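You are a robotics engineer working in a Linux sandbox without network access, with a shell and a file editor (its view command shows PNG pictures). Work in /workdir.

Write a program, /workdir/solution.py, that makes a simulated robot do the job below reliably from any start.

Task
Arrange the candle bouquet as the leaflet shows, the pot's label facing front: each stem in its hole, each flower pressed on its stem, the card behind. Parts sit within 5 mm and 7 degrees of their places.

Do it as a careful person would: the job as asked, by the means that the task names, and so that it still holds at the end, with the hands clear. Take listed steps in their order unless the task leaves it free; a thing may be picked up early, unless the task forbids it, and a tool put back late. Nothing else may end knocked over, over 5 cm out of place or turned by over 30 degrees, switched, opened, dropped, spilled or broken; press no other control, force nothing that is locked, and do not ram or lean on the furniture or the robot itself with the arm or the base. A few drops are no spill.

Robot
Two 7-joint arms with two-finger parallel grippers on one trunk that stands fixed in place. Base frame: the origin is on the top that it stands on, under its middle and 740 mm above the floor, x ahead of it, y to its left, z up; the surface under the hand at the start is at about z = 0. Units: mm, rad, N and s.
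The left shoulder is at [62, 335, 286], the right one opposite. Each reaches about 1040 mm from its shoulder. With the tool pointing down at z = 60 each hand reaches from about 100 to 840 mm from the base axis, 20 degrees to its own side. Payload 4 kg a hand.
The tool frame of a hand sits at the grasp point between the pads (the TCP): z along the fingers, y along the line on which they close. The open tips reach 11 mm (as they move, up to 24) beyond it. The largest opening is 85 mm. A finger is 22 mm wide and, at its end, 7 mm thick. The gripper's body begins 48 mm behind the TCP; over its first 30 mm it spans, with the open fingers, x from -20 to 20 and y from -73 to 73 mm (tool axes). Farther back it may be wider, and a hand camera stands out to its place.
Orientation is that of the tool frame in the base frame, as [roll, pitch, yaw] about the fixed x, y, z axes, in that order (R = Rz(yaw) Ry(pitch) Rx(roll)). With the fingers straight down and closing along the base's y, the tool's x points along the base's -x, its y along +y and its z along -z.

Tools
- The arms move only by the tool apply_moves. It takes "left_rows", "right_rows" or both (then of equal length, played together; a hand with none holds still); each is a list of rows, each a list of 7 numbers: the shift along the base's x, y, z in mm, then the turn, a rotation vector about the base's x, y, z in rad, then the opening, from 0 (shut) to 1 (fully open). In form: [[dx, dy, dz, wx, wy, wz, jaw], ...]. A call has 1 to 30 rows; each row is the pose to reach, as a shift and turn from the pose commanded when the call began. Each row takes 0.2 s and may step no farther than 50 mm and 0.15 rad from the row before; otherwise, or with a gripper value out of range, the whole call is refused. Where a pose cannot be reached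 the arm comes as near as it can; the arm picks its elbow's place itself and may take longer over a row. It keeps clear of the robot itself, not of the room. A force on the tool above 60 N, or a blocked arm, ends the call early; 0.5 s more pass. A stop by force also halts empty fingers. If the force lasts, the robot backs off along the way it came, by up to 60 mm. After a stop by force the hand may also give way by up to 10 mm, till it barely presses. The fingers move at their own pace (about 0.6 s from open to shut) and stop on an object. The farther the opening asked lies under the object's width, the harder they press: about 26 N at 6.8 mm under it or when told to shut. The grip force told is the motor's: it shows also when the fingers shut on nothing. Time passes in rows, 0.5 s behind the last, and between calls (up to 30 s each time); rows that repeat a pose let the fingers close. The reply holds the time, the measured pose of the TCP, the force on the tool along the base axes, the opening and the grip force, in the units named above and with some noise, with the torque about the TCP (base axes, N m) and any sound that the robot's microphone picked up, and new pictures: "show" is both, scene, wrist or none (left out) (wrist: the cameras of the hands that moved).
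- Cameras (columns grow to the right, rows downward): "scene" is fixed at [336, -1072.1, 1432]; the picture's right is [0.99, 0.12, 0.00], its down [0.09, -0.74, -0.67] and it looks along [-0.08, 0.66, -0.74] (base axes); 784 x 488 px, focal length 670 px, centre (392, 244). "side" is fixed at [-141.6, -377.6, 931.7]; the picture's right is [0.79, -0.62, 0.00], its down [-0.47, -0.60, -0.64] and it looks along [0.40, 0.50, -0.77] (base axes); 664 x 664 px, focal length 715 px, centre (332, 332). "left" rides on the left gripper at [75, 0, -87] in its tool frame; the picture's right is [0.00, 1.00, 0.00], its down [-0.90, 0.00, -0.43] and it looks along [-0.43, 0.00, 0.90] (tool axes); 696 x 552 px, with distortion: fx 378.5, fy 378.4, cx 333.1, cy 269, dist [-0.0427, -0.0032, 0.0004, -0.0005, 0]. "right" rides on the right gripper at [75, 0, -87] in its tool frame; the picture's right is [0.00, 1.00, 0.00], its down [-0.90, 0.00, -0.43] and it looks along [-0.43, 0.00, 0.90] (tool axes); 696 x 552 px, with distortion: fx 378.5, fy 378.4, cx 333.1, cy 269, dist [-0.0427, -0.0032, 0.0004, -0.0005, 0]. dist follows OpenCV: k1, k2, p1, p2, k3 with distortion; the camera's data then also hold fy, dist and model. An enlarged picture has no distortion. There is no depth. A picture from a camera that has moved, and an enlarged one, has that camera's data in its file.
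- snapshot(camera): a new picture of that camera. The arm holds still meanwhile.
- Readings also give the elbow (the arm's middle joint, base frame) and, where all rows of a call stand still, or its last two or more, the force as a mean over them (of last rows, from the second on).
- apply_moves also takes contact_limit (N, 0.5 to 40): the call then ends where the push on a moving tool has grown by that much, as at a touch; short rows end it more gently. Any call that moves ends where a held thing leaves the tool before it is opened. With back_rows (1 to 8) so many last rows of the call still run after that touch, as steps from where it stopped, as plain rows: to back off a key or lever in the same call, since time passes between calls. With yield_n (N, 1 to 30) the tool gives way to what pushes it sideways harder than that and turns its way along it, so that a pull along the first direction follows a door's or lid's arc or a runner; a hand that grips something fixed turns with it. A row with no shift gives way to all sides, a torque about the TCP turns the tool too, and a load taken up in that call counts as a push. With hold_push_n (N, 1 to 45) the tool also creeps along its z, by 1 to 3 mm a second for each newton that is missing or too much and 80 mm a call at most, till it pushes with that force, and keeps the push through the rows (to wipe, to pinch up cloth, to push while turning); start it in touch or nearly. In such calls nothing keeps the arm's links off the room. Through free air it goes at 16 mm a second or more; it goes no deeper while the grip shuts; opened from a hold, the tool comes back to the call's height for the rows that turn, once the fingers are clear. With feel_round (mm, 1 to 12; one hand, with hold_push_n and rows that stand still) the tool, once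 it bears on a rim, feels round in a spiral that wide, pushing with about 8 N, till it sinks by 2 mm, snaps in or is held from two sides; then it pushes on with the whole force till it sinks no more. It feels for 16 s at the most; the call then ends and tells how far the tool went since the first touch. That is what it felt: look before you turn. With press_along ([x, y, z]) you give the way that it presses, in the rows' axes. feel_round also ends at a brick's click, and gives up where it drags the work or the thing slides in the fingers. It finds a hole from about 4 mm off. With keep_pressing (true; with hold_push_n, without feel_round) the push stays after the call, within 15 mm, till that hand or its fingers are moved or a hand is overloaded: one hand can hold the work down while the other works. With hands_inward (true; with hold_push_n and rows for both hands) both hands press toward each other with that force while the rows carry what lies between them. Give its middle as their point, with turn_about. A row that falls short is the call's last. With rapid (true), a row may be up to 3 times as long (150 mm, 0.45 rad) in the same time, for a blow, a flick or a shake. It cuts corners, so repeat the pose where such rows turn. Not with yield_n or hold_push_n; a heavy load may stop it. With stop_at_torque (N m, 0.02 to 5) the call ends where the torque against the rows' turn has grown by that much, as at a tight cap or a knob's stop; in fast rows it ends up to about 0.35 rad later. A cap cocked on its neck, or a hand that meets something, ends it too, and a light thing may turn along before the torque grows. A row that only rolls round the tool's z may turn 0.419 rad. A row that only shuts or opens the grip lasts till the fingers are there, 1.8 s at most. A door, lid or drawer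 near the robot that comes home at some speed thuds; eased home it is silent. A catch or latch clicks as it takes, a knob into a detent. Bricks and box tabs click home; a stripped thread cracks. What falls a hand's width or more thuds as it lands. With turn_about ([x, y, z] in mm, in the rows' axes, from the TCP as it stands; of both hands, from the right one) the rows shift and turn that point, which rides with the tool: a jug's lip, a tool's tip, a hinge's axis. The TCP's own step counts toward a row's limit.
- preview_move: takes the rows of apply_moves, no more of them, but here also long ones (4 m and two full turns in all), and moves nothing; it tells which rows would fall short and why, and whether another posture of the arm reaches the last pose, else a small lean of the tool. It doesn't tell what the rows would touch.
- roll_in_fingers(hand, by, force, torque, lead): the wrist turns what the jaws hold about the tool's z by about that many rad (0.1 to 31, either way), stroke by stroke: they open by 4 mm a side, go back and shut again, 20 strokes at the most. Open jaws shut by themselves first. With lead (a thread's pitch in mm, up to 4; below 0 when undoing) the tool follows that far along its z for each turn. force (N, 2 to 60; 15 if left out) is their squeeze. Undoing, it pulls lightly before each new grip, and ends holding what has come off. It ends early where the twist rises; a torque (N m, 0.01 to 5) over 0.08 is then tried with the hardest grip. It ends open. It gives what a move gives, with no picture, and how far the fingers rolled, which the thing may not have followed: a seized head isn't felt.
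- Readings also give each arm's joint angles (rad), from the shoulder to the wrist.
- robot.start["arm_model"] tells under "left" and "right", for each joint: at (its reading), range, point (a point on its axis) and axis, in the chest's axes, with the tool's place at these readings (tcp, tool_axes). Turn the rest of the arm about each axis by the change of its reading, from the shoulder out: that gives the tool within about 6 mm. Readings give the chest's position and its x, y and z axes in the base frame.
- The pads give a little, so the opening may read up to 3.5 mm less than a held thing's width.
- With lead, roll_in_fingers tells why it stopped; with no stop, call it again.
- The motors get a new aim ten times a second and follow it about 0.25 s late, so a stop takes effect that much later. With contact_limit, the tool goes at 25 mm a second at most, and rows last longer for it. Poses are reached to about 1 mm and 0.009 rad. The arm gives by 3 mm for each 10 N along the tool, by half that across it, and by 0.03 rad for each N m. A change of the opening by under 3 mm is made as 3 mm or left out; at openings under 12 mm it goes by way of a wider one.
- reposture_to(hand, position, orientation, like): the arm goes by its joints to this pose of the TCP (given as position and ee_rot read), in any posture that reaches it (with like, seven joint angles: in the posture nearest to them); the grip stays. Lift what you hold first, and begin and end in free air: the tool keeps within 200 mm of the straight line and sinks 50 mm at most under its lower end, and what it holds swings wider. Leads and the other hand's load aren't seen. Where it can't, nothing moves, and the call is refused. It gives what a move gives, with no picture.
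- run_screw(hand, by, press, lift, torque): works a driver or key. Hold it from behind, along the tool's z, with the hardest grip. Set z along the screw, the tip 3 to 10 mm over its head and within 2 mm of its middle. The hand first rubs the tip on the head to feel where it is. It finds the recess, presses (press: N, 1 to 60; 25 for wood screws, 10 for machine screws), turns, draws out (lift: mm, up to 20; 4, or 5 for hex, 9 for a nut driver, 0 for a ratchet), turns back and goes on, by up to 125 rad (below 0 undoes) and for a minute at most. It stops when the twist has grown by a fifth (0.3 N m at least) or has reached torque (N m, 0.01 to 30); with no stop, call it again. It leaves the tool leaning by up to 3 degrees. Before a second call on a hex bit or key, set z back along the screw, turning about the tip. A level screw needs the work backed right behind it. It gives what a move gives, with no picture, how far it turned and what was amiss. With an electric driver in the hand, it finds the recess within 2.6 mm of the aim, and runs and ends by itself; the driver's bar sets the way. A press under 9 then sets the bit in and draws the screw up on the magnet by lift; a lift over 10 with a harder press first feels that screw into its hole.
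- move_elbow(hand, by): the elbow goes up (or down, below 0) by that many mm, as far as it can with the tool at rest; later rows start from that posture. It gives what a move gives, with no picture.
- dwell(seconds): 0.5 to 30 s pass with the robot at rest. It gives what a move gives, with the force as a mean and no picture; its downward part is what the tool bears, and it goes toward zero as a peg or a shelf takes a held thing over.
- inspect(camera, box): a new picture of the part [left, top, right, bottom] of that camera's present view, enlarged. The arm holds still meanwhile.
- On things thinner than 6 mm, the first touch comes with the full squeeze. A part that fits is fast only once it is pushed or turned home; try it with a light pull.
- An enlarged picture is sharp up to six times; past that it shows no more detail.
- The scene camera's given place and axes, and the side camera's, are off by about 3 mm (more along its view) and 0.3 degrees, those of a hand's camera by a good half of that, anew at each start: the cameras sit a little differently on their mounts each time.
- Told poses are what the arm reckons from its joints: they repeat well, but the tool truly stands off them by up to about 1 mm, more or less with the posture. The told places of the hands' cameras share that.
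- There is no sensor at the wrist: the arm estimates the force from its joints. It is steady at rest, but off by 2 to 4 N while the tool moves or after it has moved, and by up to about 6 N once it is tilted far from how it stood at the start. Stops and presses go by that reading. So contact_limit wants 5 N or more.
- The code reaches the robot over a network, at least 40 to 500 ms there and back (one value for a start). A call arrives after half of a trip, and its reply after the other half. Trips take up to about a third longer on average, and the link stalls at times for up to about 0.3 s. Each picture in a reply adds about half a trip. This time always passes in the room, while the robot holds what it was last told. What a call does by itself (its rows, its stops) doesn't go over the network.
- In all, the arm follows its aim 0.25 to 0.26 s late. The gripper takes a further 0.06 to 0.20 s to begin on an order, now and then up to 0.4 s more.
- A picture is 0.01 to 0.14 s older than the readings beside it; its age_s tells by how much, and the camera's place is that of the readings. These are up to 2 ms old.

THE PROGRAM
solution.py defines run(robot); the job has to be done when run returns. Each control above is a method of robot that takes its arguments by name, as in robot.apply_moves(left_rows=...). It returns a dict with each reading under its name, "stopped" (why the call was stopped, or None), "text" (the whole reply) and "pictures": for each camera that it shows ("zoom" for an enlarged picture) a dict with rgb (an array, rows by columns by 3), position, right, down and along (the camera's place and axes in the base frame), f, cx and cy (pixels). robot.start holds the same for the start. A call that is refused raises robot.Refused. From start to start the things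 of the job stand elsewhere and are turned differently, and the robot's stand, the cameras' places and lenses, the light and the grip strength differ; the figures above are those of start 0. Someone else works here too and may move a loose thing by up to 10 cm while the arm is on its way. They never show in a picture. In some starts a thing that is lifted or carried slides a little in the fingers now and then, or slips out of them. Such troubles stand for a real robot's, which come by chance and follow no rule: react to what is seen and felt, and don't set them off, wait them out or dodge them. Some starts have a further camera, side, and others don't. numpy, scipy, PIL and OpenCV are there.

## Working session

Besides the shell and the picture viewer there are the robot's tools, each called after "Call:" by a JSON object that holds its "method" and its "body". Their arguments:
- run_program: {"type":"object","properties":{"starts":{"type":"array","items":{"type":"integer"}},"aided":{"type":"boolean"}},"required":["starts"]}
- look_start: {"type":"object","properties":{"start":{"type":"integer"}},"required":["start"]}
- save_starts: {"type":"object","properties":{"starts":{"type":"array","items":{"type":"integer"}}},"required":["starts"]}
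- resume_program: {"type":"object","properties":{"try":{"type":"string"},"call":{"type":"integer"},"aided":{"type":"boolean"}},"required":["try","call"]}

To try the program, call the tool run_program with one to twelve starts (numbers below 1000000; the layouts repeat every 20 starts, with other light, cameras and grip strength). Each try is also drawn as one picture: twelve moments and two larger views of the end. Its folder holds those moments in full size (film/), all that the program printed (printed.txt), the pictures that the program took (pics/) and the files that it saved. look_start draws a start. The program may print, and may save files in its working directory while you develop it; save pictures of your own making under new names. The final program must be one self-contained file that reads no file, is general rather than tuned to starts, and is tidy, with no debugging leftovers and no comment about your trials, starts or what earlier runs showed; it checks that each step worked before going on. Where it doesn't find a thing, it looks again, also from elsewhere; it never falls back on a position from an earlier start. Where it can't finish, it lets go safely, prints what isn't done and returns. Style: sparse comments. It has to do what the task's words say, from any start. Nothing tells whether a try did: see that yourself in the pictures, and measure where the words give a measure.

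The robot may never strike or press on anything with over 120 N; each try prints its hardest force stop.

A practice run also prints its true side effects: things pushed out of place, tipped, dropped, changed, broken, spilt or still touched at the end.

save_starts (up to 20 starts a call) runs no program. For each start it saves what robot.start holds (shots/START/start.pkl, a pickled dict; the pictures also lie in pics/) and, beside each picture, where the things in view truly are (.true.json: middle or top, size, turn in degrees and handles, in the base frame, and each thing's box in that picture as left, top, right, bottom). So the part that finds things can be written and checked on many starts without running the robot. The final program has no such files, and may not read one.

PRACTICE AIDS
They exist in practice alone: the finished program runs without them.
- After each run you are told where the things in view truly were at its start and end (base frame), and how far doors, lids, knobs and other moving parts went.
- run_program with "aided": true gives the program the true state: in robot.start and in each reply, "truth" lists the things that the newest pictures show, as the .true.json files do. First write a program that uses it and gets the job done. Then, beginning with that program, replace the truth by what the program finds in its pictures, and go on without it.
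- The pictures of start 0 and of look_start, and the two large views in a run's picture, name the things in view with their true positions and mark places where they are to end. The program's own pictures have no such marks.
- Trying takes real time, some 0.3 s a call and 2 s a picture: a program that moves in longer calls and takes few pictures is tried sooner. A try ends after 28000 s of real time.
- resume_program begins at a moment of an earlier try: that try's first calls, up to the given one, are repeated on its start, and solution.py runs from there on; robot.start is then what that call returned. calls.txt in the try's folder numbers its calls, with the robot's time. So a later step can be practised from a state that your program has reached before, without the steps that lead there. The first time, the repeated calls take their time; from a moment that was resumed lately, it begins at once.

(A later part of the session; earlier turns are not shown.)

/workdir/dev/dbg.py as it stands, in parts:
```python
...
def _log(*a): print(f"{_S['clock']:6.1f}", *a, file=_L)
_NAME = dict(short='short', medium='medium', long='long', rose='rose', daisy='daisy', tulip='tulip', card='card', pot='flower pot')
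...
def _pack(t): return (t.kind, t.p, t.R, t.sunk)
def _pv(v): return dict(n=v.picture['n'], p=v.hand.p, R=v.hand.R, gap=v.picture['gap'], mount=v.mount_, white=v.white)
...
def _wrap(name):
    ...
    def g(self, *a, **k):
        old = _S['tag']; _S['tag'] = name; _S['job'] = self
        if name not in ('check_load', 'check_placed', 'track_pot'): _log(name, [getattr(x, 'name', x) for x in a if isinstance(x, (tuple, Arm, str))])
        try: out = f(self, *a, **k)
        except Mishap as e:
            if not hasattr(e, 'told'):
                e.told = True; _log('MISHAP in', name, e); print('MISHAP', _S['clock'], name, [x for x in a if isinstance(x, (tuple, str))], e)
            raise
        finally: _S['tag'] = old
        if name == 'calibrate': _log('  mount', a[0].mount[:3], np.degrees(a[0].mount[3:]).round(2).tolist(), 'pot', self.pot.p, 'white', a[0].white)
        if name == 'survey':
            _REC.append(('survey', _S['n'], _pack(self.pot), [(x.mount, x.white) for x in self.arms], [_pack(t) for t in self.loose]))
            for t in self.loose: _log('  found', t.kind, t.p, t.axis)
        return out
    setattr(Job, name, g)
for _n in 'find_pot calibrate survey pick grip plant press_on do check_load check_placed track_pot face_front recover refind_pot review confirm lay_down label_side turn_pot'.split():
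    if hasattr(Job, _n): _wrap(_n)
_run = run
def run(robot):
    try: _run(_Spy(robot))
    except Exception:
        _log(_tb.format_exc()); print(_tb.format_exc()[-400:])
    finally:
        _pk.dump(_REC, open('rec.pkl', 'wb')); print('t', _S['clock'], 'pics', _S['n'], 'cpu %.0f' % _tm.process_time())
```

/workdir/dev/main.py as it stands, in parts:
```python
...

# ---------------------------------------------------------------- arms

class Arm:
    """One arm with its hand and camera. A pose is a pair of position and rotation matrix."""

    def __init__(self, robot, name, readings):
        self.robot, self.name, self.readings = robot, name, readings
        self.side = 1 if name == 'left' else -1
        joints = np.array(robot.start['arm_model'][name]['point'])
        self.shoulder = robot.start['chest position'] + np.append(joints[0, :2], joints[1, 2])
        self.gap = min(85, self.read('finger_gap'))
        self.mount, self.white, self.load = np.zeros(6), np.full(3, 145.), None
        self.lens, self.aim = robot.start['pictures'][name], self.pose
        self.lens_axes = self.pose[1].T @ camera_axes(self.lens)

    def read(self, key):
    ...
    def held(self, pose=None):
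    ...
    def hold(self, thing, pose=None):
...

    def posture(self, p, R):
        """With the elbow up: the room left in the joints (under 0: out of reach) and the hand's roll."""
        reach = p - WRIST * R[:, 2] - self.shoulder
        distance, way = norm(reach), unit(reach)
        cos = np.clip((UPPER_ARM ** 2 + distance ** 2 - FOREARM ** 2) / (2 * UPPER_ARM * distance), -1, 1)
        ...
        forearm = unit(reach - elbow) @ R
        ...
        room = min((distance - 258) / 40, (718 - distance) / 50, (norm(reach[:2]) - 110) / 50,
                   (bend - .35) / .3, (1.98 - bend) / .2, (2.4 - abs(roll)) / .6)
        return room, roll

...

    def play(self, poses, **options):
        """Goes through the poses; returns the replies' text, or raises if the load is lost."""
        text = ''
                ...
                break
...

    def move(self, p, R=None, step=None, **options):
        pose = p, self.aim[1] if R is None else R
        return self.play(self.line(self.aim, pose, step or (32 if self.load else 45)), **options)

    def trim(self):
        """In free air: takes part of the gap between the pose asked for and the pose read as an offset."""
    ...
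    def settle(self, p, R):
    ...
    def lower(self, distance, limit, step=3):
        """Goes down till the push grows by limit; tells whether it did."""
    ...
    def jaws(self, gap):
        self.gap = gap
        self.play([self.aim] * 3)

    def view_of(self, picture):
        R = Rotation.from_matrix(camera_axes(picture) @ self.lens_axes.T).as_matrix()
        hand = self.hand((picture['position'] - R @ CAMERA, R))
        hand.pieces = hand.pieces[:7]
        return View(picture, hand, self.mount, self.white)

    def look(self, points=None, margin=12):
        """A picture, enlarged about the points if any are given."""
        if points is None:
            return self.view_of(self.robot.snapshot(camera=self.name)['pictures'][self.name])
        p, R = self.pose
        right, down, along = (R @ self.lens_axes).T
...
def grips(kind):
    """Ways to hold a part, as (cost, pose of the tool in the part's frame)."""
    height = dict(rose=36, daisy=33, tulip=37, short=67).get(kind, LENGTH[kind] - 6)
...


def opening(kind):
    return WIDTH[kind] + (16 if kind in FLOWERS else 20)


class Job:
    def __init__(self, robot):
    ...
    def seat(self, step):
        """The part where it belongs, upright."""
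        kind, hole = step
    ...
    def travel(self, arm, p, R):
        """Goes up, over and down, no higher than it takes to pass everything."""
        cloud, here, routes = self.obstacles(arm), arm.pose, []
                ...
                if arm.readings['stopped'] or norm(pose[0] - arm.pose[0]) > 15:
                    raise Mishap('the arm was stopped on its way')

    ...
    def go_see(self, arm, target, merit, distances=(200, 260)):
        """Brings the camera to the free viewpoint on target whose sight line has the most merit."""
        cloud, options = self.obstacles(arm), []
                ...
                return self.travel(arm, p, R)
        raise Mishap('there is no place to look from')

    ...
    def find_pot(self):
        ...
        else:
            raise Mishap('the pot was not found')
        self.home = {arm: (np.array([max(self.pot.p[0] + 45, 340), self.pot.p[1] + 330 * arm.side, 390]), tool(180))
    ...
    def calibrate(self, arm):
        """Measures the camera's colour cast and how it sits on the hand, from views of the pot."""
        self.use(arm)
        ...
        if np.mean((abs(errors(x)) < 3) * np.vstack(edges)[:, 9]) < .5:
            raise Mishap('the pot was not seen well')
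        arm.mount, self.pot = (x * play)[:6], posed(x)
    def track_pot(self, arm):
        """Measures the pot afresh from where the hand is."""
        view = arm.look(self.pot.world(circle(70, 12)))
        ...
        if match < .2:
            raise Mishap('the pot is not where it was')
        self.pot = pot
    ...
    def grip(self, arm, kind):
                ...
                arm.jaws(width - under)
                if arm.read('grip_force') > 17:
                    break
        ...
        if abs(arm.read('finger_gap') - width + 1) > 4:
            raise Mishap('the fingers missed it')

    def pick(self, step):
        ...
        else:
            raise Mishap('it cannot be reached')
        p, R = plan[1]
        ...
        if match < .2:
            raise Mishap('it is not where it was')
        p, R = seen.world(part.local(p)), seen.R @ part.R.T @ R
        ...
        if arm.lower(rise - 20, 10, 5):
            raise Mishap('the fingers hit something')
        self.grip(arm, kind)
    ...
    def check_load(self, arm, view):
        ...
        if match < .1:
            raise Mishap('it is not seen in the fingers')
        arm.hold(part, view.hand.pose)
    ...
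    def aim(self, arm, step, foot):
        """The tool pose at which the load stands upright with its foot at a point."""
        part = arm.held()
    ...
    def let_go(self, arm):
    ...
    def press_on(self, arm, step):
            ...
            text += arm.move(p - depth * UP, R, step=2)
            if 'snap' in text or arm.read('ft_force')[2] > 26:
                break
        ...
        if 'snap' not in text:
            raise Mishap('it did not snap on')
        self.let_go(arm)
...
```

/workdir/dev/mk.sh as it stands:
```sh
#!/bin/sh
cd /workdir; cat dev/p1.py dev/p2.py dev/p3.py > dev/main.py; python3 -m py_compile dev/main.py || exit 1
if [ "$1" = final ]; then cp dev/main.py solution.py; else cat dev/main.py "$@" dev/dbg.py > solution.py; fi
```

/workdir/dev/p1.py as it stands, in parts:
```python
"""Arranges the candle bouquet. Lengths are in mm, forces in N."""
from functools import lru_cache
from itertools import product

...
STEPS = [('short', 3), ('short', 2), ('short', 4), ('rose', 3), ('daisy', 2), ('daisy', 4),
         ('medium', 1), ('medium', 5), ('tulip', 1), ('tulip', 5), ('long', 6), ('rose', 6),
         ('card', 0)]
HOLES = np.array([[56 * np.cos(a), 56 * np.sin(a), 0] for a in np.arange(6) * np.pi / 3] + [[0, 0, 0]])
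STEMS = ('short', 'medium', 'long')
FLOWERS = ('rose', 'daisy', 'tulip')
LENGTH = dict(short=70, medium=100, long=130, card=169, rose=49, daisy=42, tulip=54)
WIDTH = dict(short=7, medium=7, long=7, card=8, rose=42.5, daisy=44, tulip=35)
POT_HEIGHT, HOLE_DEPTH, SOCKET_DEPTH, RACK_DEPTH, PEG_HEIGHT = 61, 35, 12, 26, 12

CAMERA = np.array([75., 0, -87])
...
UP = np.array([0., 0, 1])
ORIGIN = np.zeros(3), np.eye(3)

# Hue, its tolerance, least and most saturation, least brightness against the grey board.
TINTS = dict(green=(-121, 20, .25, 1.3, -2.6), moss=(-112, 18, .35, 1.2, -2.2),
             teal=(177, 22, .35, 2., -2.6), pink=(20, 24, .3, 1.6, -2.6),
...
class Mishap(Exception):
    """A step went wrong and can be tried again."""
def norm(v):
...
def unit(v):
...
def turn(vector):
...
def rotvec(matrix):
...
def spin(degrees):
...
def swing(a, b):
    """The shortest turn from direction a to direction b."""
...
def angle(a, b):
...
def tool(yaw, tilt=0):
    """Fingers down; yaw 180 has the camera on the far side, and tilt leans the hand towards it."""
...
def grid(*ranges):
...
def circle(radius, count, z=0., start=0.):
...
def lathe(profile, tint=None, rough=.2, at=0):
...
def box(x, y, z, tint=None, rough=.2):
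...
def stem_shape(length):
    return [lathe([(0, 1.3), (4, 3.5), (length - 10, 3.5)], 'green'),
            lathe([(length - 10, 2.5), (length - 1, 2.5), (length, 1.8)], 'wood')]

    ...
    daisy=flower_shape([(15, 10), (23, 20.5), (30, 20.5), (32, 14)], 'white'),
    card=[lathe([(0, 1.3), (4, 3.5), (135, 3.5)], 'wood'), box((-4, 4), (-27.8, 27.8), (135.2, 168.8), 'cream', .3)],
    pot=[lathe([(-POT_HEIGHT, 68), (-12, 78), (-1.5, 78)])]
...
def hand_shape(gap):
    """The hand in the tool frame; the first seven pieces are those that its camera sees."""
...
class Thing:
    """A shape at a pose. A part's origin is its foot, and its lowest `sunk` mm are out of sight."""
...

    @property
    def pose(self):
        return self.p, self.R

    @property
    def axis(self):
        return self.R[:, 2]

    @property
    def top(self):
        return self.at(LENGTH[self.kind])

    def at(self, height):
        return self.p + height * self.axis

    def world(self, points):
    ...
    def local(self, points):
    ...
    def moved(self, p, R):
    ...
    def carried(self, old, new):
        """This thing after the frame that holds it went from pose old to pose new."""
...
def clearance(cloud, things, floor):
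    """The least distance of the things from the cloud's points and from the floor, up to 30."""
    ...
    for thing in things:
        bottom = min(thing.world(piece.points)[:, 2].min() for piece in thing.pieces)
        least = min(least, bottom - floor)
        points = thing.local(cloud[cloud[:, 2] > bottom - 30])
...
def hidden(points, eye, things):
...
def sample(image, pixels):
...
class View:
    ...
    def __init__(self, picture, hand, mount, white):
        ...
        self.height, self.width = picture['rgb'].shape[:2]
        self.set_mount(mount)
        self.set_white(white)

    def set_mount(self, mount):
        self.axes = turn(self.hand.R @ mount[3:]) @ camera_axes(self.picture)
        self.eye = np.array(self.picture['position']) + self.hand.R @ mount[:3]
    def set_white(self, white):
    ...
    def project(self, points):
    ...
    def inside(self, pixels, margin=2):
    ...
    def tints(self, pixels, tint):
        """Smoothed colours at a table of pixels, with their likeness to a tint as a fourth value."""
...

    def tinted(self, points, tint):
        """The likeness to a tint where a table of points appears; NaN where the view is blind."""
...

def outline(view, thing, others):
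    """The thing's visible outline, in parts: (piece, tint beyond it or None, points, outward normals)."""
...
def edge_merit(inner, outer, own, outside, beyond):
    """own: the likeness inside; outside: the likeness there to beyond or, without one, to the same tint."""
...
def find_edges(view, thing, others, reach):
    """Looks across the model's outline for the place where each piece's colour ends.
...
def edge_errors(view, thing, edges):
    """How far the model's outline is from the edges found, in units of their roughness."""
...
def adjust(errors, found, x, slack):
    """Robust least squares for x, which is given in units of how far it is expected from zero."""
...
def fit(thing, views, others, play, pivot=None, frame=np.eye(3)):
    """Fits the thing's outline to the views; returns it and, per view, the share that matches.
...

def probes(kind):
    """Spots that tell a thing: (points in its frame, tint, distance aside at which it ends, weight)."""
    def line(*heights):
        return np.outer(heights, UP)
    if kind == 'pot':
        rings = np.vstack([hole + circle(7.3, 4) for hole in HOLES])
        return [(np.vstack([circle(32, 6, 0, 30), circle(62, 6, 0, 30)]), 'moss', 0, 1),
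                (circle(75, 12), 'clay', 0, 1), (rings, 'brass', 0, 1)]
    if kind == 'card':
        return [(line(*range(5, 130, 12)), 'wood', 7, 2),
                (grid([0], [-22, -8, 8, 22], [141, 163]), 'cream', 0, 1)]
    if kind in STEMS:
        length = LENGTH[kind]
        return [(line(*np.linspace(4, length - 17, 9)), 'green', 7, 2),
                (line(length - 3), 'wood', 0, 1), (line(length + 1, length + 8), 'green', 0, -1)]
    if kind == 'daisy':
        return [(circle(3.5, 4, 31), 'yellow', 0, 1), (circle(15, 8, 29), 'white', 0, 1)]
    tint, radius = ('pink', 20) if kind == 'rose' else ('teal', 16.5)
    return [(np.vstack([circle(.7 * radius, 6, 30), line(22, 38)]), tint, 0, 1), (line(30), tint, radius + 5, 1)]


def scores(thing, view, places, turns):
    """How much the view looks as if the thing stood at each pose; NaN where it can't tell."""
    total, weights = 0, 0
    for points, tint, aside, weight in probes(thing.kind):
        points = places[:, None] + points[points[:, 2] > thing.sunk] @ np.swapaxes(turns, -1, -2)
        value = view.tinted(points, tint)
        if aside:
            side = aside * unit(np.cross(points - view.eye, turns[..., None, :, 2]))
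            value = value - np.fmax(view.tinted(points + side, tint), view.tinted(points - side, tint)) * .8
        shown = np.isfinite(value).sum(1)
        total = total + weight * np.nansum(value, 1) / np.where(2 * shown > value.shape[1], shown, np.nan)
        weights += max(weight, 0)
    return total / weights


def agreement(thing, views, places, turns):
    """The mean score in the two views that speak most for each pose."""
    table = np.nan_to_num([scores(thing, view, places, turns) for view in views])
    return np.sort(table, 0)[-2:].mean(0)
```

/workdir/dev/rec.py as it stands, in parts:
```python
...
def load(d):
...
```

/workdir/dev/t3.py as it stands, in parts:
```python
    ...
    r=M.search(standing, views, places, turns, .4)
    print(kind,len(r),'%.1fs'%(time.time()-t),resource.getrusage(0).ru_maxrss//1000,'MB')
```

```bash
cd /workdir; mkdir -p dev/old; cp dev/p1.py dev/p2.py dev/p3.py dev/old/; python3 - <<'E'
s=open('dev/p1.py').read()
def rep(a,b):
    global s
    assert s.count(a)==1,(a,s.count(a)); s=s.replace(a,b)
rep('from functools import lru_cache\n','from collections import Counter\nfrom functools import lru_cache\n')
rep('61, 35, 12, 26, 12','61, 35, 11, 26, 12')
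rep('''    return [lathe([(0, 1.3), (4, 3.5), (length - 10, 3.5)], 'green'),
            lathe([(length - 10, 2.5), (length - 1, 2.5), (length, 1.8)], 'wood')]''',
'''    return [lathe([(0, 1.3), (4.5, 3.5), (length - SOCKET_DEPTH, 3.5)], 'green'),
            lathe([(length - SOCKET_DEPTH, 3.1), (length - 1.7, 3.1), (length, 1.7)], 'wood')]''')
rep("card=[lathe([(0, 1.3), (4, 3.5), (135, 3.5)], 'wood'), box((-4, 4), (-27.8, 27.8), (135.2, 168.8), 'cream', .3)],",
    "card=[lathe([(0, 1.3), (4.5, 3.5), (135, 3.5)], 'wood'),\n          box((-4, 4), (-27.8, 27.8), (135.2, 168.8), 'cream', .3)],")
rep('''    def at(self, height):
        return self.p + height * self.axis
''','''    @property
    def middle(self):
        return self.at(LENGTH[self.kind] / 2)

    @property
    def ends(self):
        return np.array([self.at(max(self.sunk, 0)), self.top])

    @property
    def bottom(self):
        return min(self.world(piece.points)[:, 2].min() for piece in self.pieces)

    def at(self, height):
        return self.p + height * self.axis
''')
rep("        bottom = min(thing.world(piece.points)[:, 2].min() for piece in thing.pieces)\n","        bottom = thing.bottom\n")
rep('''        self.set_mount(mount)
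        self.set_white(white)
''','''        self.set_mount(mount)
        self.set_white(white)
        self.blind = np.zeros((self.height, self.width), np.float32)
        self.ignore([hand])
''')
a=s.index('    def tinted(self'); b=s.index('def outline(')
s=s[:a]+'''    def ignore(self, things):
        for thing in things:
            for piece in thing.pieces:
                corners = cv2.convexHull(self.project(thing.world(piece.points)).round().astype(np.int32))
                cv2.fillConvexPoly(self.blind, corners, 1)
                cv2.polylines(self.blind, [corners], True, 1, 3)

    def tinted(self, points, tint):
        """The tints where a table of points appears; NaN where the view is blind."""
        pixels = self.project(points)
        shown = self.inside(pixels) & (sample(self.blind, pixels) == 0)
        return np.where(shown[..., None], self.tints(pixels, tint), np.nan)


'''+s[b:]
a=s.index('def probes(')
s=s[:a]+'''def probes(kind):
    """Spots that tell a thing: (points in its frame, tint, distance aside at which it ends, weight)."""
    def line(*heights):
        return np.outer(heights, UP)
    if kind == 'pot':
        rings = np.vstack([hole + circle(7.3, 4) for hole in HOLES])
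        return [(np.vstack([circle(32, 6, 0, 30), circle(62, 6, 0, 30)]), 'moss', 0, 1),
                (circle(75, 12), 'clay', 0, 1), (rings, 'brass', 0, 1)]
    if kind == 'card':
        return [(line(*range(5, 130, 12)), 'wood', 7, 2), (grid([0], [-22, -8, 8, 22], [141, 163]), 'cream', 0, 1)]
    if kind in STEMS:
        length = LENGTH[kind]
        return [(line(*np.linspace(4, length - 14, 9)), 'green', 7, 2),
                (line(length - 7, length - 3), 'wood', 0, 1), (line(length + 1, length + 8), 'green', 0, -.7)]
    foot = (line(1, 5, 9), 'green', 12, .5)
    if kind == 'daisy':
        return [(circle(3.5, 4, 31), 'yellow', 0, 1), (circle(15, 8, 28), 'white', 0, 1), foot]
    tint, radius = ('pink', 20) if kind == 'rose' else ('teal', 16.5)
    return [(np.vstack([circle(.8 * radius, 8, 30), line(22, 38)]), tint, 0, 1), (line(30), tint, radius + 4, 1), foot]


def scores(thing, view, places, turns):
    """How much the view looks as if the thing stood at each pose; NaN where it can't tell."""
    total, weights = 0, 0
    for points, tint, aside, weight in probes(thing.kind):
        points = places[:, None] + points[points[:, 2] > thing.sunk] @ np.swapaxes(turns, -1, -2)
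        inner = view.tinted(points, tint)
        value = inner[..., 3]
        if aside:
            side = aside * unit(np.cross(points - view.eye, turns[:, None, :, 2]))
            outers = view.tinted(points + side, tint), view.tinted(points - side, tint)
            value = np.fmin(*[edge_merit(inner[..., :3], outer[..., :3], value, outer[..., 3], None)
                              for outer in outers])
        shown = np.isfinite(value).sum(1)
        total = total + weight * np.nansum(value, 1) / np.where(2 * shown > value.shape[1], shown, np.nan)
        weights += max(weight, 0)
    return total / weights


def agreement(thing, views, places, turns):
    """The mean score in the views that speak most for each pose."""
    table = [np.concatenate([scores(thing, view, places[i:i + 5000], turns[i:i + 5000])
                             for i in range(0, len(places), 5000)]) for view in views]
    return np.sort(np.nan_to_num(table), 0)[-2 - len(views) // 6:].mean(0)


def showing(views, places, tint, least):
    """The places that show a tint in at least so many views."""
    return places[sum(view.tinted(places[:, None], tint)[:, 0, 3] > .4 for view in views) >= least]


def peaks(values, places, count, apart=25):
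    """The indices of the highest values, no two at nearly one place."""
    left, found = np.argsort(-values), []
    while len(left) and len(found) < count:
        found.append(left[0])
        left = left[norm(places[left] - places[left[0]]) > apart]
    return found


def search(thing, views, places, headings, least):
    """Looks for the thing standing upright at the places; returns (score, thing), the best first."""
    points, tint = probes(thing.kind)[0][:2]
    spot = points[points[:, 2] > thing.sunk][-3] if thing.kind in STEMS + ('card',) else points.mean(0) * UP
    places = showing(views, places + spot, tint, 1) - spot
    if not len(places):
        return []
    turns = np.array([spin(heading) for heading in headings])
    values = agreement(thing, views, places, np.tile(turns[len(turns) // 2], (len(places), 1, 1)))
    places = places[np.argsort(-values)[:2000]]
    places, turns = np.repeat(places, len(turns), 0), np.tile(turns, (len(places), 1, 1))
    values = agreement(thing, views, places, turns)
    return [(values[i], thing.moved(places[i], turns[i])) for i in peaks(values, places, 12) if values[i] > least]


def hunt(kind, views, places, random):
    """Looks for a part in any attitude, starting from the places that show its colours; the best first."""
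    thing, half, middles, turns = Thing(kind, ORIGIN[0]), LENGTH[kind] / 2, [], []
    for points, tint, _, weight in probes(kind):
        seeds = showing(views, places, tint, 2)
        if weight > 0 and len(seeds):
            tilts = np.arccos(random.uniform(-1, 1, 15000) * random.integers(2, size=15000))
            turns.append(Rotation.from_euler('yz', np.c_[tilts, random.uniform(0, 2 * np.pi, 15000)]).as_matrix())
            middles.append(random.choice(seeds, 15000)
                           + np.einsum('nij,nj->ni', turns[-1], half * UP - random.choice(points, 15000)))
    if not turns:
        return []
    middles, turns = np.vstack(middles), np.vstack(turns)
    for spread in (1, .8, .6, .4, .3, .2, .1, 0):
        values = agreement(thing, views, middles - half * turns[:, :, 2], turns)
        best = peaks(values, middles, 12)
        if not spread:
            return [thing.moved(middles[i] - half * turns[i, :, 2], turns[i]) for i in best]
        best = np.append(best, np.argsort(-values)[:12])
        parents = random.choice(best, 6000)
        sizes = spread * random.uniform(.1, 1, (6000, 1))
        shifts = sizes * random.normal(size=(6000, 3)) * [4, 4, half / 3]
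        changes = turn(sizes * random.normal(size=(6000, 3)) * [12 / half, 12 / half, .5])
        if kind in STEMS:
            changes[::8] = changes[::8] @ turn([np.pi, 0, 0])
        middles = np.vstack([middles[best], middles[parents] + np.einsum('nij,nj->ni', turns[parents], shifts)])
        turns = np.vstack([turns[best], turns[parents] @ changes])
'''
rep("spot = points[points[:, 2] > thing.sunk][-3] if thing.kind in STEMS + ('card',) else points.mean(0) * UP","spot = points[-2]")
open('dev/p1.py','w').write(s)

s=open('dev/p2.py').read()
s='\n\n'+s[s.index('# ---------------------------------------------------------------- arms'):]
rep("self.mount, self.white, self.load = np.zeros(6), np.full(3, 145.), None","self.mount, self.white, self.load, self.heard = np.zeros(6), np.full(3, 145.), None, ''")
rep('''    def posture(self, p, R):''','''    def body(self, pose, gap=None):
        """The hand and its load at a pose."""
        if self.load:
            return [self.hand(pose), self.held(pose)]
        return [self.hand(pose, gap or self.gap)]

    def posture(self, p, R):''')
rep("(bend - .35) / .3, (1.98 - bend) / .2, (2.4 - abs(roll)) / .6)","(bend - .35) / .3, (1.98 - bend) / .2, (2.4 - abs(roll)) / .6, (-R[2, 2] - .5) / .2)")
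a=s.index('    def play('); b=s.index('    def move(')
s=s[:a]+'''    def unwind(self):
        """In free air: takes up the ordinary posture if a turning joint has wound towards its limit."""
        if abs(self.read('joint angles')[[0, 2, 4]]).max() > 1.7:
            like = [.4, .3, 0, 1.5, 0, 1.4, float(-self.side * self.posture(*self.pose)[1])]
            self.readings.update(self.robot.reposture_to(
                hand=self.name, position=self.read('position').tolist(),
                orientation=self.read('ee_rot').tolist(), like=like))
            self.aim = self.pose

    def play(self, poses, **options):
        """Goes through the poses; raises if the load is lost."""
        for first in range(0, len(poses), 20):
            chunk = poses[first:first + 20]
            rows = [[*map(float, p - self.aim[0]), *map(float, rotvec(R @ self.aim[1].T)),
                     float(np.clip(self.gap / 85, 0, 1))] for p, R in chunk]
            reply = self.robot.apply_moves(**{f'{self.name}_rows': rows}, **options)
            self.readings.update(reply)
            self.heard, self.aim = self.heard + reply['text'], chunk[-1]
            if reply['stopped'] or norm(self.aim[0] - self.pose[0]) > 12:
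                self.aim = self.pose
                break
        if self.load and ('left the tool' in reply['text'] or self.read('finger_gap') < 3
                          or self.read('grip_force') < 4):
            self.load = None
            raise Mishap('it slipped out of the fingers')

'''+s[b:]
rep("        return self.play(self.line(","        self.play(self.line(")
rep('''        self.play([self.aim] * 3)
''','''        self.play([self.aim] * 3)

    def squeeze(self, width):
        """Shuts on wax by degrees, and only till it is held well."""
        gap = width - 4
        for _ in range(8):
            if self.gap - gap < 3.2:  # the fingers make no smaller change
                self.jaws(self.gap + 3.2)
            self.jaws(gap)
            if self.read('grip_force') > 16:
                return
            gap -= (21 - self.read('grip_force')) / 5
''')
rep('''    def view_of(self''','''    def let_go(self):
        kind, self.load = self.load.kind, None
        self.jaws(opening(kind))

    def view_of(self''')
rep('''class Arm:''','''def opening(kind):
    return WIDTH[kind] + (16 if kind in FLOWERS else 20)


class Arm:''')
open('dev/p2.py','w').write(s)
E
cat > dev/p3.py <<'E'


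# ---------------------------------------------------------------- the job

def grips(kind):
    """Ways to hold a part, as (cost, pose of the tool in the part's frame)."""
    liked = 22 if kind in FLOWERS else 15
    for yaw, tilt in product(range(0, 360, 15), (0, 15, 22, 30, 45, 65, 90, 130)):
        height = dict(rose=36, daisy=33, tulip=37, short=67).get(kind, LENGTH[kind] - 6)
        if tilt > 45:
            height = 30 if kind in FLOWERS else .6 * LENGTH[kind]
        elif kind == 'card' and yaw % 180 == 0 and tilt == 45:
            height = 115
        elif kind == 'card' and yaw % 180 != 90 or kind in FLOWERS and tilt < liked:
            continue
        yield abs(tilt - liked) / 20, (height * UP, tool(yaw, tilt))


def heading(R):
    return np.degrees(np.arctan2(R[1, 0], R[0, 0]))


class Job:
    def __init__(self, robot):
        readings = dict(robot.start)
        self.robot, self.arms = robot, [Arm(robot, name, readings) for name in ('left', 'right')]
        self.fixtures = [Thing('post', [0, 0, 0])] + [Thing('post', [*arm.shoulder[:2], 0]) for arm in self.arms]
        self.fence, self.board, self.floor = np.zeros((0, 3)), None, 150
        self.pot, self.loose, self.placed = None, [], {}
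        self.home = {arm: (np.array([400., 200 * arm.side, 390]), tool(180)) for arm in self.arms}
        self.failures, self.random = Counter(), np.random.default_rng(0)

    # ---- what is where

    def due(self):
        return next((step for step in STEPS if step not in self.placed), None)

    def missing(self, kind):
        """How many parts of a kind are neither in the pot nor known to be elsewhere."""
        return (sum(step[0] == kind for step in STEPS if step not in self.placed)
                - sum(part.kind == kind for part in self.loose))

    def parts(self, *but):
        return ([part for part in self.loose if part not in but]
                + [part.carried(ORIGIN, self.pot.pose) for step, part in self.placed.items() if step not in but])

    def things(self, *but):
        return [thing for thing in self.fixtures + [self.pot] if thing and thing not in but] + self.parts(*but)

    def obstacles(self, arm, *but):
        others = [thing for other in self.arms if other is not arm for thing in other.body(other.pose)]
        return np.vstack([self.fence] + [thing.cloud() for thing in self.things(*but) + others])

    def note(self, step, part):
        self.placed[step] = part.carried(self.pot.pose, ORIGIN)

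    def stem_in(self, hole):
        return next(step for step in STEPS if step[1] == hole)

    def seat(self, step):
        """The part where it belongs, upright."""
        kind, hole = step
        foot = self.pot.world(HOLES[hole]) - HOLE_DEPTH * UP
        if kind in FLOWERS:
            return Thing(kind, foot + (LENGTH[self.stem_in(hole)[0]] - SOCKET_DEPTH) * UP, self.pot.R)
        return Thing(kind, foot, self.pot.R, HOLE_DEPTH + 1)

    def whim(self):
        """A random cost, so that a step that has failed is tried another way."""
        return self.random.uniform(0, .3 * min(self.failures[self.due()], 3))

    # ---- getting about

    def travel(self, arm, p, R):
        """Goes up, over and down, no higher than it takes to pass everything."""
        cloud, here, routes = self.obstacles(arm), arm.pose, []
        for height in max(here[0][2], p[2]) + np.arange(0, 320, 20):
            a, b = (np.append(here[0][:2], height), here[1]), (np.append(p[:2], height), R)
            poses = arm.line(a, b, 15)
            room = min(arm.posture(*pose)[0] for pose in poses)
            free = min(clearance(cloud, arm.body(pose), self.floor) for pose in [a] + poses)
            routes.append((min(free, 18) + 2 * np.clip(room, -2, 0), -height, a, b))
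            if routes[-1][0] >= 18:
                break
        for pose in max(routes, key=lambda route: route[:2])[2:] + ((p, R),):
            if norm(pose[0] - arm.pose[0]) > 2 or norm((pose[1] - arm.pose[1]).ravel()) > .03:
                arm.trim()
                arm.move(*pose)
                if arm.readings['stopped'] or norm(pose[0] - arm.pose[0]) > 15:
                    raise Mishap('the arm was stopped on its way')

    def park(self, arm):
        self.travel(arm, *self.home[arm])
        arm.unwind()

    def use(self, arm):
        for other in self.arms:
            if other is not arm:
                self.park(other)

    def withdraw(self):
        """Frees the empty hands and lifts both straight up, wherever they are."""
        for arm in self.arms:
            arm.aim = arm.pose
            if not arm.load and arm.read('grip_force') > 2:
                arm.jaws(arm.read('finger_gap') + 16)
            if arm.pose[0][2] < 370:
                arm.move(np.append(arm.pose[0][:2], 380), step=20)
            arm.unwind()

    def go_see(self, arm, target, merit, distances):
        """Brings the camera to the free viewpoint on target whose sight line has the most merit."""
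        self.use(arm)
        cloud, options = self.obstacles(arm), []
        for yaw, tilt, distance in product(range(0, 360, 15), (-22, 0, 22), distances):
            R = tool(yaw, tilt)
            sight = R @ unit(np.array([-.3, 0, 1]))
            p = target - distance * sight - R @ CAMERA
            room = arm.posture(p, R)[0]
            if room > 0:
                options.append((merit(sight, R) + min(room, 1) - distance / 500 + self.whim(), p, R))
        for _, p, R in sorted(options, key=lambda option: -option[0]):
            if clearance(cloud, arm.body((p, R), 85), self.floor) > 20:
                self.travel(arm, p, R)
                if not arm.load and arm.gap < 85:
                    arm.jaws(85)
                return
        raise Mishap('there is no place to look from')

    def look_round(self, arm, points, count, distances, margin=25, blocking=()):
        """Views of the points from sides that differ as much as they can."""
        target, seen, views = (points.min(0) + points.max(0)) / 2, [], []

        def merit(sight, R):
            novelty = min([norm((R - old).ravel()) / 2 + norm(sight - way) for way, old in seen] or [R[0, 0]])
            return novelty - 2 * hidden(points, target - distances[0] * sight, blocking).mean()

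        for _ in range(count):
            self.go_see(arm, target, merit, distances)
            views.append(arm.look(points, margin))
            seen.append((unit(target - views[-1].eye), arm.pose[1]))
        return views

    def overview(self):
        """Views of each half of the board."""
        return [view for arm in self.arms for view in self.look_round(
            arm, self.board + grid((-200, 200), (0, 400 * arm.side), [0]), 3, (360, 420))]

    def measure(self, thing, view, others, play, least, *about):
        """The thing as it is seen, searching wider if need be; None if it is not there."""
        for wider in (1, 3):
            seen, (match,) = fit(thing, [view], others, wider * np.array(play), *about)
            if match > least:
                return seen

    # ---- the pot

    def spot_pot(self, views):
        places = grid(np.arange(100, 750, 3), np.arange(-600, 600, 3), [self.pot.p[2] if self.pot else 73])
        for _, pot in search(Thing('pot', ORIGIN[0]), views, places, range(-30, 30, 5), .3)[:1]:
            near = pot.p + grid(np.arange(-6, 7, 1.5), np.arange(-6, 7, 1.5), [0])
            return search(pot, views, near, range(-30, 30, 2), 0)[0][1]

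    def find_pot(self):
        for x, y, z in ((400, 200, 390), (480, 200, 380), (330, 420, 390), (300, 200, 390)):
            views = []
            for arm in self.arms:
                self.travel(arm, np.array([x, y * arm.side, z], float), tool(180))
                views.append(arm.look())
            pot = self.spot_pot(views)
            if pot:
                self.pot = pot
                self.home = {arm: (np.array([max(pot.p[0] + 45, 340), pot.p[1] + 330 * arm.side, 390]), tool(180))
                             for arm in self.arms}
                return
        raise Mishap('the pot was not found')

    def calibrate(self, arm):
        """Measures the camera's colour cast and how it sits on the hand, from views of the pot."""
        self.park(arm)
        whole = arm.look()
        board = self.pot.world(np.vstack([circle(r, 60, -POT_HEIGHT) for r in (110, 130, 150)]))
        board = board[~hidden(board, whole.eye, [self.pot, whole.hand]) & whole.inside(whole.project(board))]
        colours = whole.colours(whole.project(board)[None])[0] * whole.white
        greyest = np.argsort(np.ptp(colours, axis=1) / (colours.sum(1) + 1))[:len(colours) // 2]
        arm.white = np.median(colours[greyest], 0)
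        views = self.look_round(arm, self.pot.world(circle(70, 12)), 4, (240, 280), 12)
        play, x = np.array([2, 2, 2, .004, .004, .004, 5, 5, 5, .1]), np.zeros(10)

        def posed(x):
            for view in views:
                view.set_mount((x * play)[:6])
            return self.pot.moved(self.pot.p + (x * play)[6:9], turn(x[9] * play[9] * UP) @ self.pot.R)

        def errors(x):
            pot = posed(x)
            return np.concatenate([edge_errors(view, pot, e) for view, e in zip(views, edges)])

        for reach in (5, 4, 2.5, 1.2, .7):
            pot = posed(x)
            edges = [find_edges(view, pot, [], reach) for view in views]
            x = adjust(errors, np.vstack(edges)[:, 9], x, 1.5 + 4 * reach)
        if np.mean((abs(errors(x)) < 3) * np.vstack(edges)[:, 9]) < .7:
            raise Mishap('the pot was not seen well')
        arm.mount, self.pot = (x * play)[:6], posed(x)

    def track_pot(self, arm):
        """Measures the pot afresh from where the hand is."""
        view = arm.look(self.pot.world(circle(70, 12)))
        others = self.parts() + arm.body(view.hand.pose)[1:]
        pot = self.measure(self.pot, view, others, [3, 3, .5, .01, .01, 2], .7)
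        if not pot or norm(pot.p - self.pot.p) > 20:
            raise Mishap('the pot is not where it was')
        self.pot = pot

    def find_label(self):
        """Numbers the pot's holes so that hole 3 is the one over the label."""
        patch = np.vstack([circle(r, 36, z, 180)[[-1, 0, 1]] for z, r in ((-32, 74), (-42, 72))])
        for degrees in (0, 60, -60, 120, -120, 180):
            pot = self.pot.moved(self.pot.p, spin(degrees) @ self.pot.R)
            for arm in sorted(self.arms, key=lambda arm: arm.side * pot.R[1, 0]):
                self.go_see(arm, pot.world(patch).mean(0), lambda sight, R: 6 * sight @ pot.R[:, 0], (170, 220))
                view = arm.look(pot.world(np.vstack([patch, HOLES])))
                seen = np.nan_to_num([view.tinted(pot.world(patch)[None], tint)[..., 3] for tint in ('cream', 'clay')])
                if seen[0].mean() > max(seen[1].mean(), .3):
                    self.pot = pot
                    return self.track_pot(arm)
                if seen[1].mean() > .5:
                    break
        raise Mishap('the label was not found')

    def turn_pot(self, degrees):
        """Turns the pot on the spot, with two fingertips of each hand against its rim."""
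        for arm in self.arms:
            self.park(arm)
        for arm in self.arms:
            cloud, yaw, arm.gap = self.obstacles(arm, self.pot), 180 + 90 * arm.side - degrees / 2, 40
            out = spin(yaw) @ [-1, 0, 0]
            poses = [(self.pot.p + (96 + tilt / 4) * out + 5 * UP, tool(yaw, tilt)) for tilt in (0, 12, 24)]
            pose = max(poses, key=lambda pose: clearance(cloud, arm.body((pose[0] - 8 * out, pose[1])), self.floor))
            if clearance(cloud, arm.body(pose), self.floor) < 3:
                raise Mishap('there is no room to turn the pot')
            self.travel(arm, *pose)
        rows = [[0, 0, 0, 0, 0, float(a), 40 / 85] for a in np.radians(degrees) * np.clip(np.arange(-9, 21) / 18, 0, 1)]
        right = self.arms[1]
        right.readings.update(self.robot.apply_moves(left_rows=rows, right_rows=rows, hold_push_n=12, hands_inward=True,
                                                     turn_about=(self.pot.p - right.pose[0]).tolist()))
        for arm in self.arms:
            arm.aim = arm.pose
            arm.move(arm.aim[0] + 12 * unit((arm.aim[0] - self.pot.p) * [1, 1, 0]))
        self.pot = self.pot.moved(self.pot.p, spin(degrees) @ self.pot.R)
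        self.withdraw()

    def face_front(self):
        for _ in range(8):
            self.find_label()
            if abs(heading(self.pot.R)) < 4:
                return
            self.turn_pot(np.clip(-heading(self.pot.R), -45, 45))
            self.find_pot()
        raise Mishap('the pot could not be turned to the front')

    # ---- the loose parts

    def survey(self):
        """Finds the parts in their racks and on their pegs."""
        self.floor = self.pot.p[2] - POT_HEIGHT
        self.board = np.append(self.pot.p[:2], self.floor)
        slope = grid([0], np.arange(-330, 330, 15), np.arange(0, 290, 10))
        self.fence = self.board + np.vstack([slope + slope[:, 2:] * [.7, 0, 0] + [163, 0, 0],
                                             grid([400], np.arange(-560, 560, 25), np.arange(0, 600, 25)),
                                             grid(np.arange(-150, 400, 25), [-570, 570], np.arange(0, 600, 25))])
        views, found = self.overview(), []
        area = self.board + grid(np.arange(-200, 170, 2), np.arange(-440, 440, 2), [0])
        area = area[norm((area - self.pot.p)[:, :2]) > 85]
        for kind in LENGTH:
            standing = Thing(kind, ORIGIN[0], sunk=-1 if kind in FLOWERS else RACK_DEPTH + 1)
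            places = area + (PEG_HEIGHT if kind in FLOWERS else 1) * UP
            found += search(standing, views, places, range(-90, 90, 15) if kind == 'card' else [0], .4)
        for _, part in sorted(found, key=lambda item: -item[0]):
            if self.missing(part.kind) and all(norm(other.p - part.p) > 25 for other in self.loose):
                part, matches = fit(part, views, self.things(), [4, 4, .6, 1, 1, 10])
                if sorted(matches)[-2] > .4:
                    self.loose.append(part)
                    self.fixtures.append(Thing('peg' if part.kind in FLOWERS else 'rack', [*part.p[:2], self.floor]))

    def look_closely(self, guess):
        """Measures a part from three sides; None if the guess was wrong."""
        points = guess.ends.mean(0) + np.outer([-.5, 0, .5], guess.top - guess.p)
        arm = max(self.arms, key=lambda arm: arm.side * (guess.middle - self.board)[1] + 100 * self.whim())
        views = self.look_round(arm, points, 3, (220, 270), 35, self.things())
        for view in views:
            view.ignore(self.parts())
        reach = np.arange(-1, 1.01, .04) * (LENGTH[guess.kind] / 2 + 30)
        found = [fit(part, views, self.things(), [2, 2, 2, *[300 / LENGTH[part.kind]] * 2, 8], part.middle, part.R)
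                 for part in hunt(guess.kind, views, guess.middle + grid(reach, reach, reach), self.random)[:2]]
        for part, matches in sorted(found, key=lambda item: -sum(item[1])):
            if sorted(matches)[-2] > .5:
                return part

    def find_missing(self):
        """Finds parts that have fallen or been moved."""
        views = None
        for kind in LENGTH:
            while self.missing(kind):
                views = views or self.overview()
                for view in views:
                    view.ignore(self.parts())
                places = self.board + grid(np.arange(-260, 180, 5), np.arange(-480, 480, 5), np.arange(-10, 170, 6))
                places = places[(norm((places - self.pot.p)[:, :2]) > 70) | (places[:, 2] > self.pot.p[2] - 3)]
                part = next(filter(None, map(self.look_closely, hunt(kind, views, places, self.random)[:3])), None)
                if not part:
                    raise Mishap(f'a {kind} was not found')
                self.loose.append(part)

    # ---- planning

    def crowding(self, arm, pose, gaps, cloud, floor):
        """The cost of bringing the hand down to a pose among the obstacles; infinite if there is no room."""
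        free = min(clearance(cloud, [arm.hand((pose[0] + rise * UP, pose[1]), gap)], floor)
                   for rise, gap in [(4, gaps[0])] + [(rise, gaps[1]) for rise in (4, 30, 60, 100)])
        return max(0, 14 - free) / 8 if free > 3 else np.inf

    def cheapest(self, options, extra):
        """The (cost, pose) that is cheapest once its extra cost is added."""
        best = np.inf, None
        for cost, pose in sorted(options, key=lambda option: option[0]):
            if cost < best[0]:
                best = min(best, (cost + extra(pose), pose), key=lambda option: option[0])
        return best

    def awkwardness(self, arm, p, R):
        room = min(arm.posture(p + rise * UP, R)[0] for rise in (0, 140))
        return 1 - min(room, 1) + (1 - R[0, 0]) / 10 + self.whim() if room > 0 else np.inf

    def placing(self, arm, seat, load, cloud):
        """The best way to bring a load (given in the tool frame) to a seat, as (cost, tool pose)."""
        options = []
        for degrees in (0, 180) if seat.kind == 'card' else range(0, 360, 15):
            R = seat.R @ spin(degrees) @ load.R.T
            p = seat.p - R @ load.p
            options.append((self.awkwardness(arm, p, R) + .5 * (degrees > 0), (p, R)))
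        gaps = WIDTH[seat.kind], opening(seat.kind)
        return self.cheapest(options, lambda pose: self.crowding(arm, pose, gaps, cloud, self.floor))

    def picking(self, arm, part, seat):
        """The best way to take a part, if possible such that it can go to its seat, as (cost, tool pose)."""
        cloud, gaps, options = self.obstacles(arm, part), (WIDTH[part.kind], opening(part.kind)), []
        for cost, (p, R) in grips(part.kind):
            p, R = part.world(p), part.R @ R
            p[2] += max(0, part.bottom - Thing('finger', p, R, pieces=hand_shape(int(gaps[0]))[:1]).bottom)
            options.append((cost + self.awkwardness(arm, p, R), (p, R)))

        def extra(pose):
            cost = self.crowding(arm, pose, gaps, cloud, min(self.floor, part.bottom))
            if cost < np.inf:
                cost += min(self.placing(arm, seat, part.carried(pose, ORIGIN), cloud)[0], AWKWARD)
            return cost
        return self.cheapest(options, extra)

    # ---- one step

    def pick(self, step):
        kind, seat, plans = step[0], self.seat(step), []
        part = min((part for part in self.loose if part.kind == kind), key=lambda part: norm(part.p - seat.p))
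        for arm in sorted(self.arms, key=lambda arm: arm.side * (self.pot.p[1] - part.p[1])):
            self.use(arm)
            plans.append((*self.picking(arm, part, seat), arm))
            if plans[-1][0] < AWKWARD:
                break
        _, pose, arm = min(plans, key=lambda plan: plan[0])
        try:
            if not pose:
                raise Mishap('it cannot be reached')
            self.use(arm)
            self.take(arm, part, *pose)
        finally:
            self.loose.remove(part)
        return arm

    def take(self, arm, part, p, R):
        kind, rise = part.kind, max(part.ends[:, 2].max() - p[2], 0) + 50
        arm.gap = opening(kind)
        self.travel(arm, p + rise * UP, R)
        view = arm.look(part.ends, 25)
        seen = self.measure(part, view, self.things(part), [4, 4, .6, 1.5, 1.5, 8], .6 if part.sunk > -np.inf else .45)
        if not seen or norm(seen.middle - part.middle) > 15:
            raise Mishap('it is not where it was')
        p, R = seen.world(part.local(p)), seen.R @ part.R.T @ R
        arm.settle(p + (rise - 20) * UP, R)
        lying = kind not in FLOWERS and abs(part.axis[2]) < .5
        if arm.lower(rise - 20 + 2 * lying, 7 if lying else 10, 5):
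            if arm.pose[0][2] > p[2] + 4:
                raise Mishap('the fingers hit something')
            arm.move(arm.pose[0] + .7 * UP)
        if kind in FLOWERS:
            arm.jaws(WIDTH[kind] + 2)
            arm.squeeze(WIDTH[kind])
        else:
            arm.jaws(0)
        if abs(arm.read('finger_gap') - WIDTH[kind] + 1.5) > (6 if kind in FLOWERS else 3.5):
            raise Mishap('the fingers missed it')
        arm.hold(seen)
        arm.load.sunk = -np.inf

    def set_down(self, arm):
        """Lays the load on a free patch of the board, as flat as the grip allows."""
        self.use(arm)
        kind, cloud = arm.load.kind, self.obstacles(arm)
        spots = self.board + grid((-60, -20, 20, 60), np.arange(-330, 331, 20), [0])
        room = np.array([norm((cloud - spot)[:, :2]).min() + 20 * self.whim() for spot in spots])
        for tilt, i, way in product((90, 60, 30, 0), peaks(room, spots, 4, 50), (0, 20, -20, 60, -60, 90, -90, 180)):
            rest = Thing(kind, ORIGIN[0], spin(way) @ turn([0, np.radians(tilt), 0]))
            rest.p = spots[i] - rest.middle * [1, 1, 0] - rest.bottom * UP
            pose = clearance(cloud, [rest], -np.inf) > 12 and self.placing(arm, rest, arm.load, cloud)[1]
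            if pose:
                self.travel(arm, pose[0] + 25 * UP, pose[1])
                arm.lower(25, 7)
                arm.let_go()
                return self.withdraw()
        raise Mishap('there is no place to set it down')

    def check_load(self, arm):
        """Measures how the part sits in the fingers; tells whether that is much as it was thought."""
        view, before = arm.look(arm.held().ends, 20), arm.load
        seen = self.measure(arm.held(view.hand.pose), view, [], [1, .8, 3, 2, 4, 1], .42, *view.hand.pose)
        if not seen:
            raise Mishap('it is not seen in the fingers')
        arm.hold(seen, view.hand.pose)
        return norm(arm.load.p - before.p) < 9 and angle(arm.load.axis, before.axis) < 7

    def check_placed(self, arm, step, points, margin):
        """Measures a part in the pot, which may lean a little in its hole; None if it is not seen."""
        view, pivot = arm.look(points, margin), self.pot.world(HOLES[step[1]]) - HOLE_DEPTH / 2 * UP
        others = self.parts(step) + arm.body(view.hand.pose)[1:]
        part, (match,) = fit(self.seat(step), [view], others, [.4, .4, .5, 1.5, 1.5, 5], pivot)
        if match > .45:
            self.note(step, part)
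            return part

    def aim(self, arm, foot):
        """The tool pose at which the load stands upright with its foot at a point."""
        R = swing(arm.held().axis, UP) @ arm.pose[1]
        if arm.load.kind == 'card':
            R = spin(90 - (heading(self.pot.R.T @ R @ arm.load.R) + 90) % 180) @ R
        return foot - R @ arm.load.p, R

    def hover(self, arm, step):
        """Holds the load over its place and measures both."""
        self.use(arm)
        for _ in range(3):
            pose = self.placing(arm, self.seat(step), arm.load, self.obstacles(arm))[1]
            if not pose:
                self.set_down(arm)
                raise Mishap('it has to be taken another way')
            p, R = pose
            if step[0] in FLOWERS:
                p = p + (SOCKET_DEPTH + 25) * UP
            else:  # with the foot seen against the hole's bright ring
                sight = R @ (CAMERA - arm.load.p)
                p = p + (HOLE_DEPTH + 5) * UP + 25 * sight / max(sight[2], .7 * norm(sight))
            self.travel(arm, p, R)
            if self.check_load(arm):
                break
        self.track_pot(arm)

    def insert(self, arm, step):
        """Lowers the load into its hole or over its stem's tip; after a miss it measures again."""
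        above, depth, limit = (8, 7, 8) if step[0] in FLOWERS else (12, HOLE_DEPTH + 1, 12)
        for aside in (0, 0, 2.5, -2.5):
            arm.move(arm.pose[0] + 36 * UP, step=12)
            self.hover(arm, step)
            mouth = self.pot.world(HOLES[step[1]])
            if step[0] in FLOWERS:
                below = self.stem_in(step[1])
                stem = self.check_placed(arm, below, self.seat(below).top - np.outer([0, 25], UP), 15)
                if not stem:
                    self.review([below])
                    continue
                mouth = stem.top
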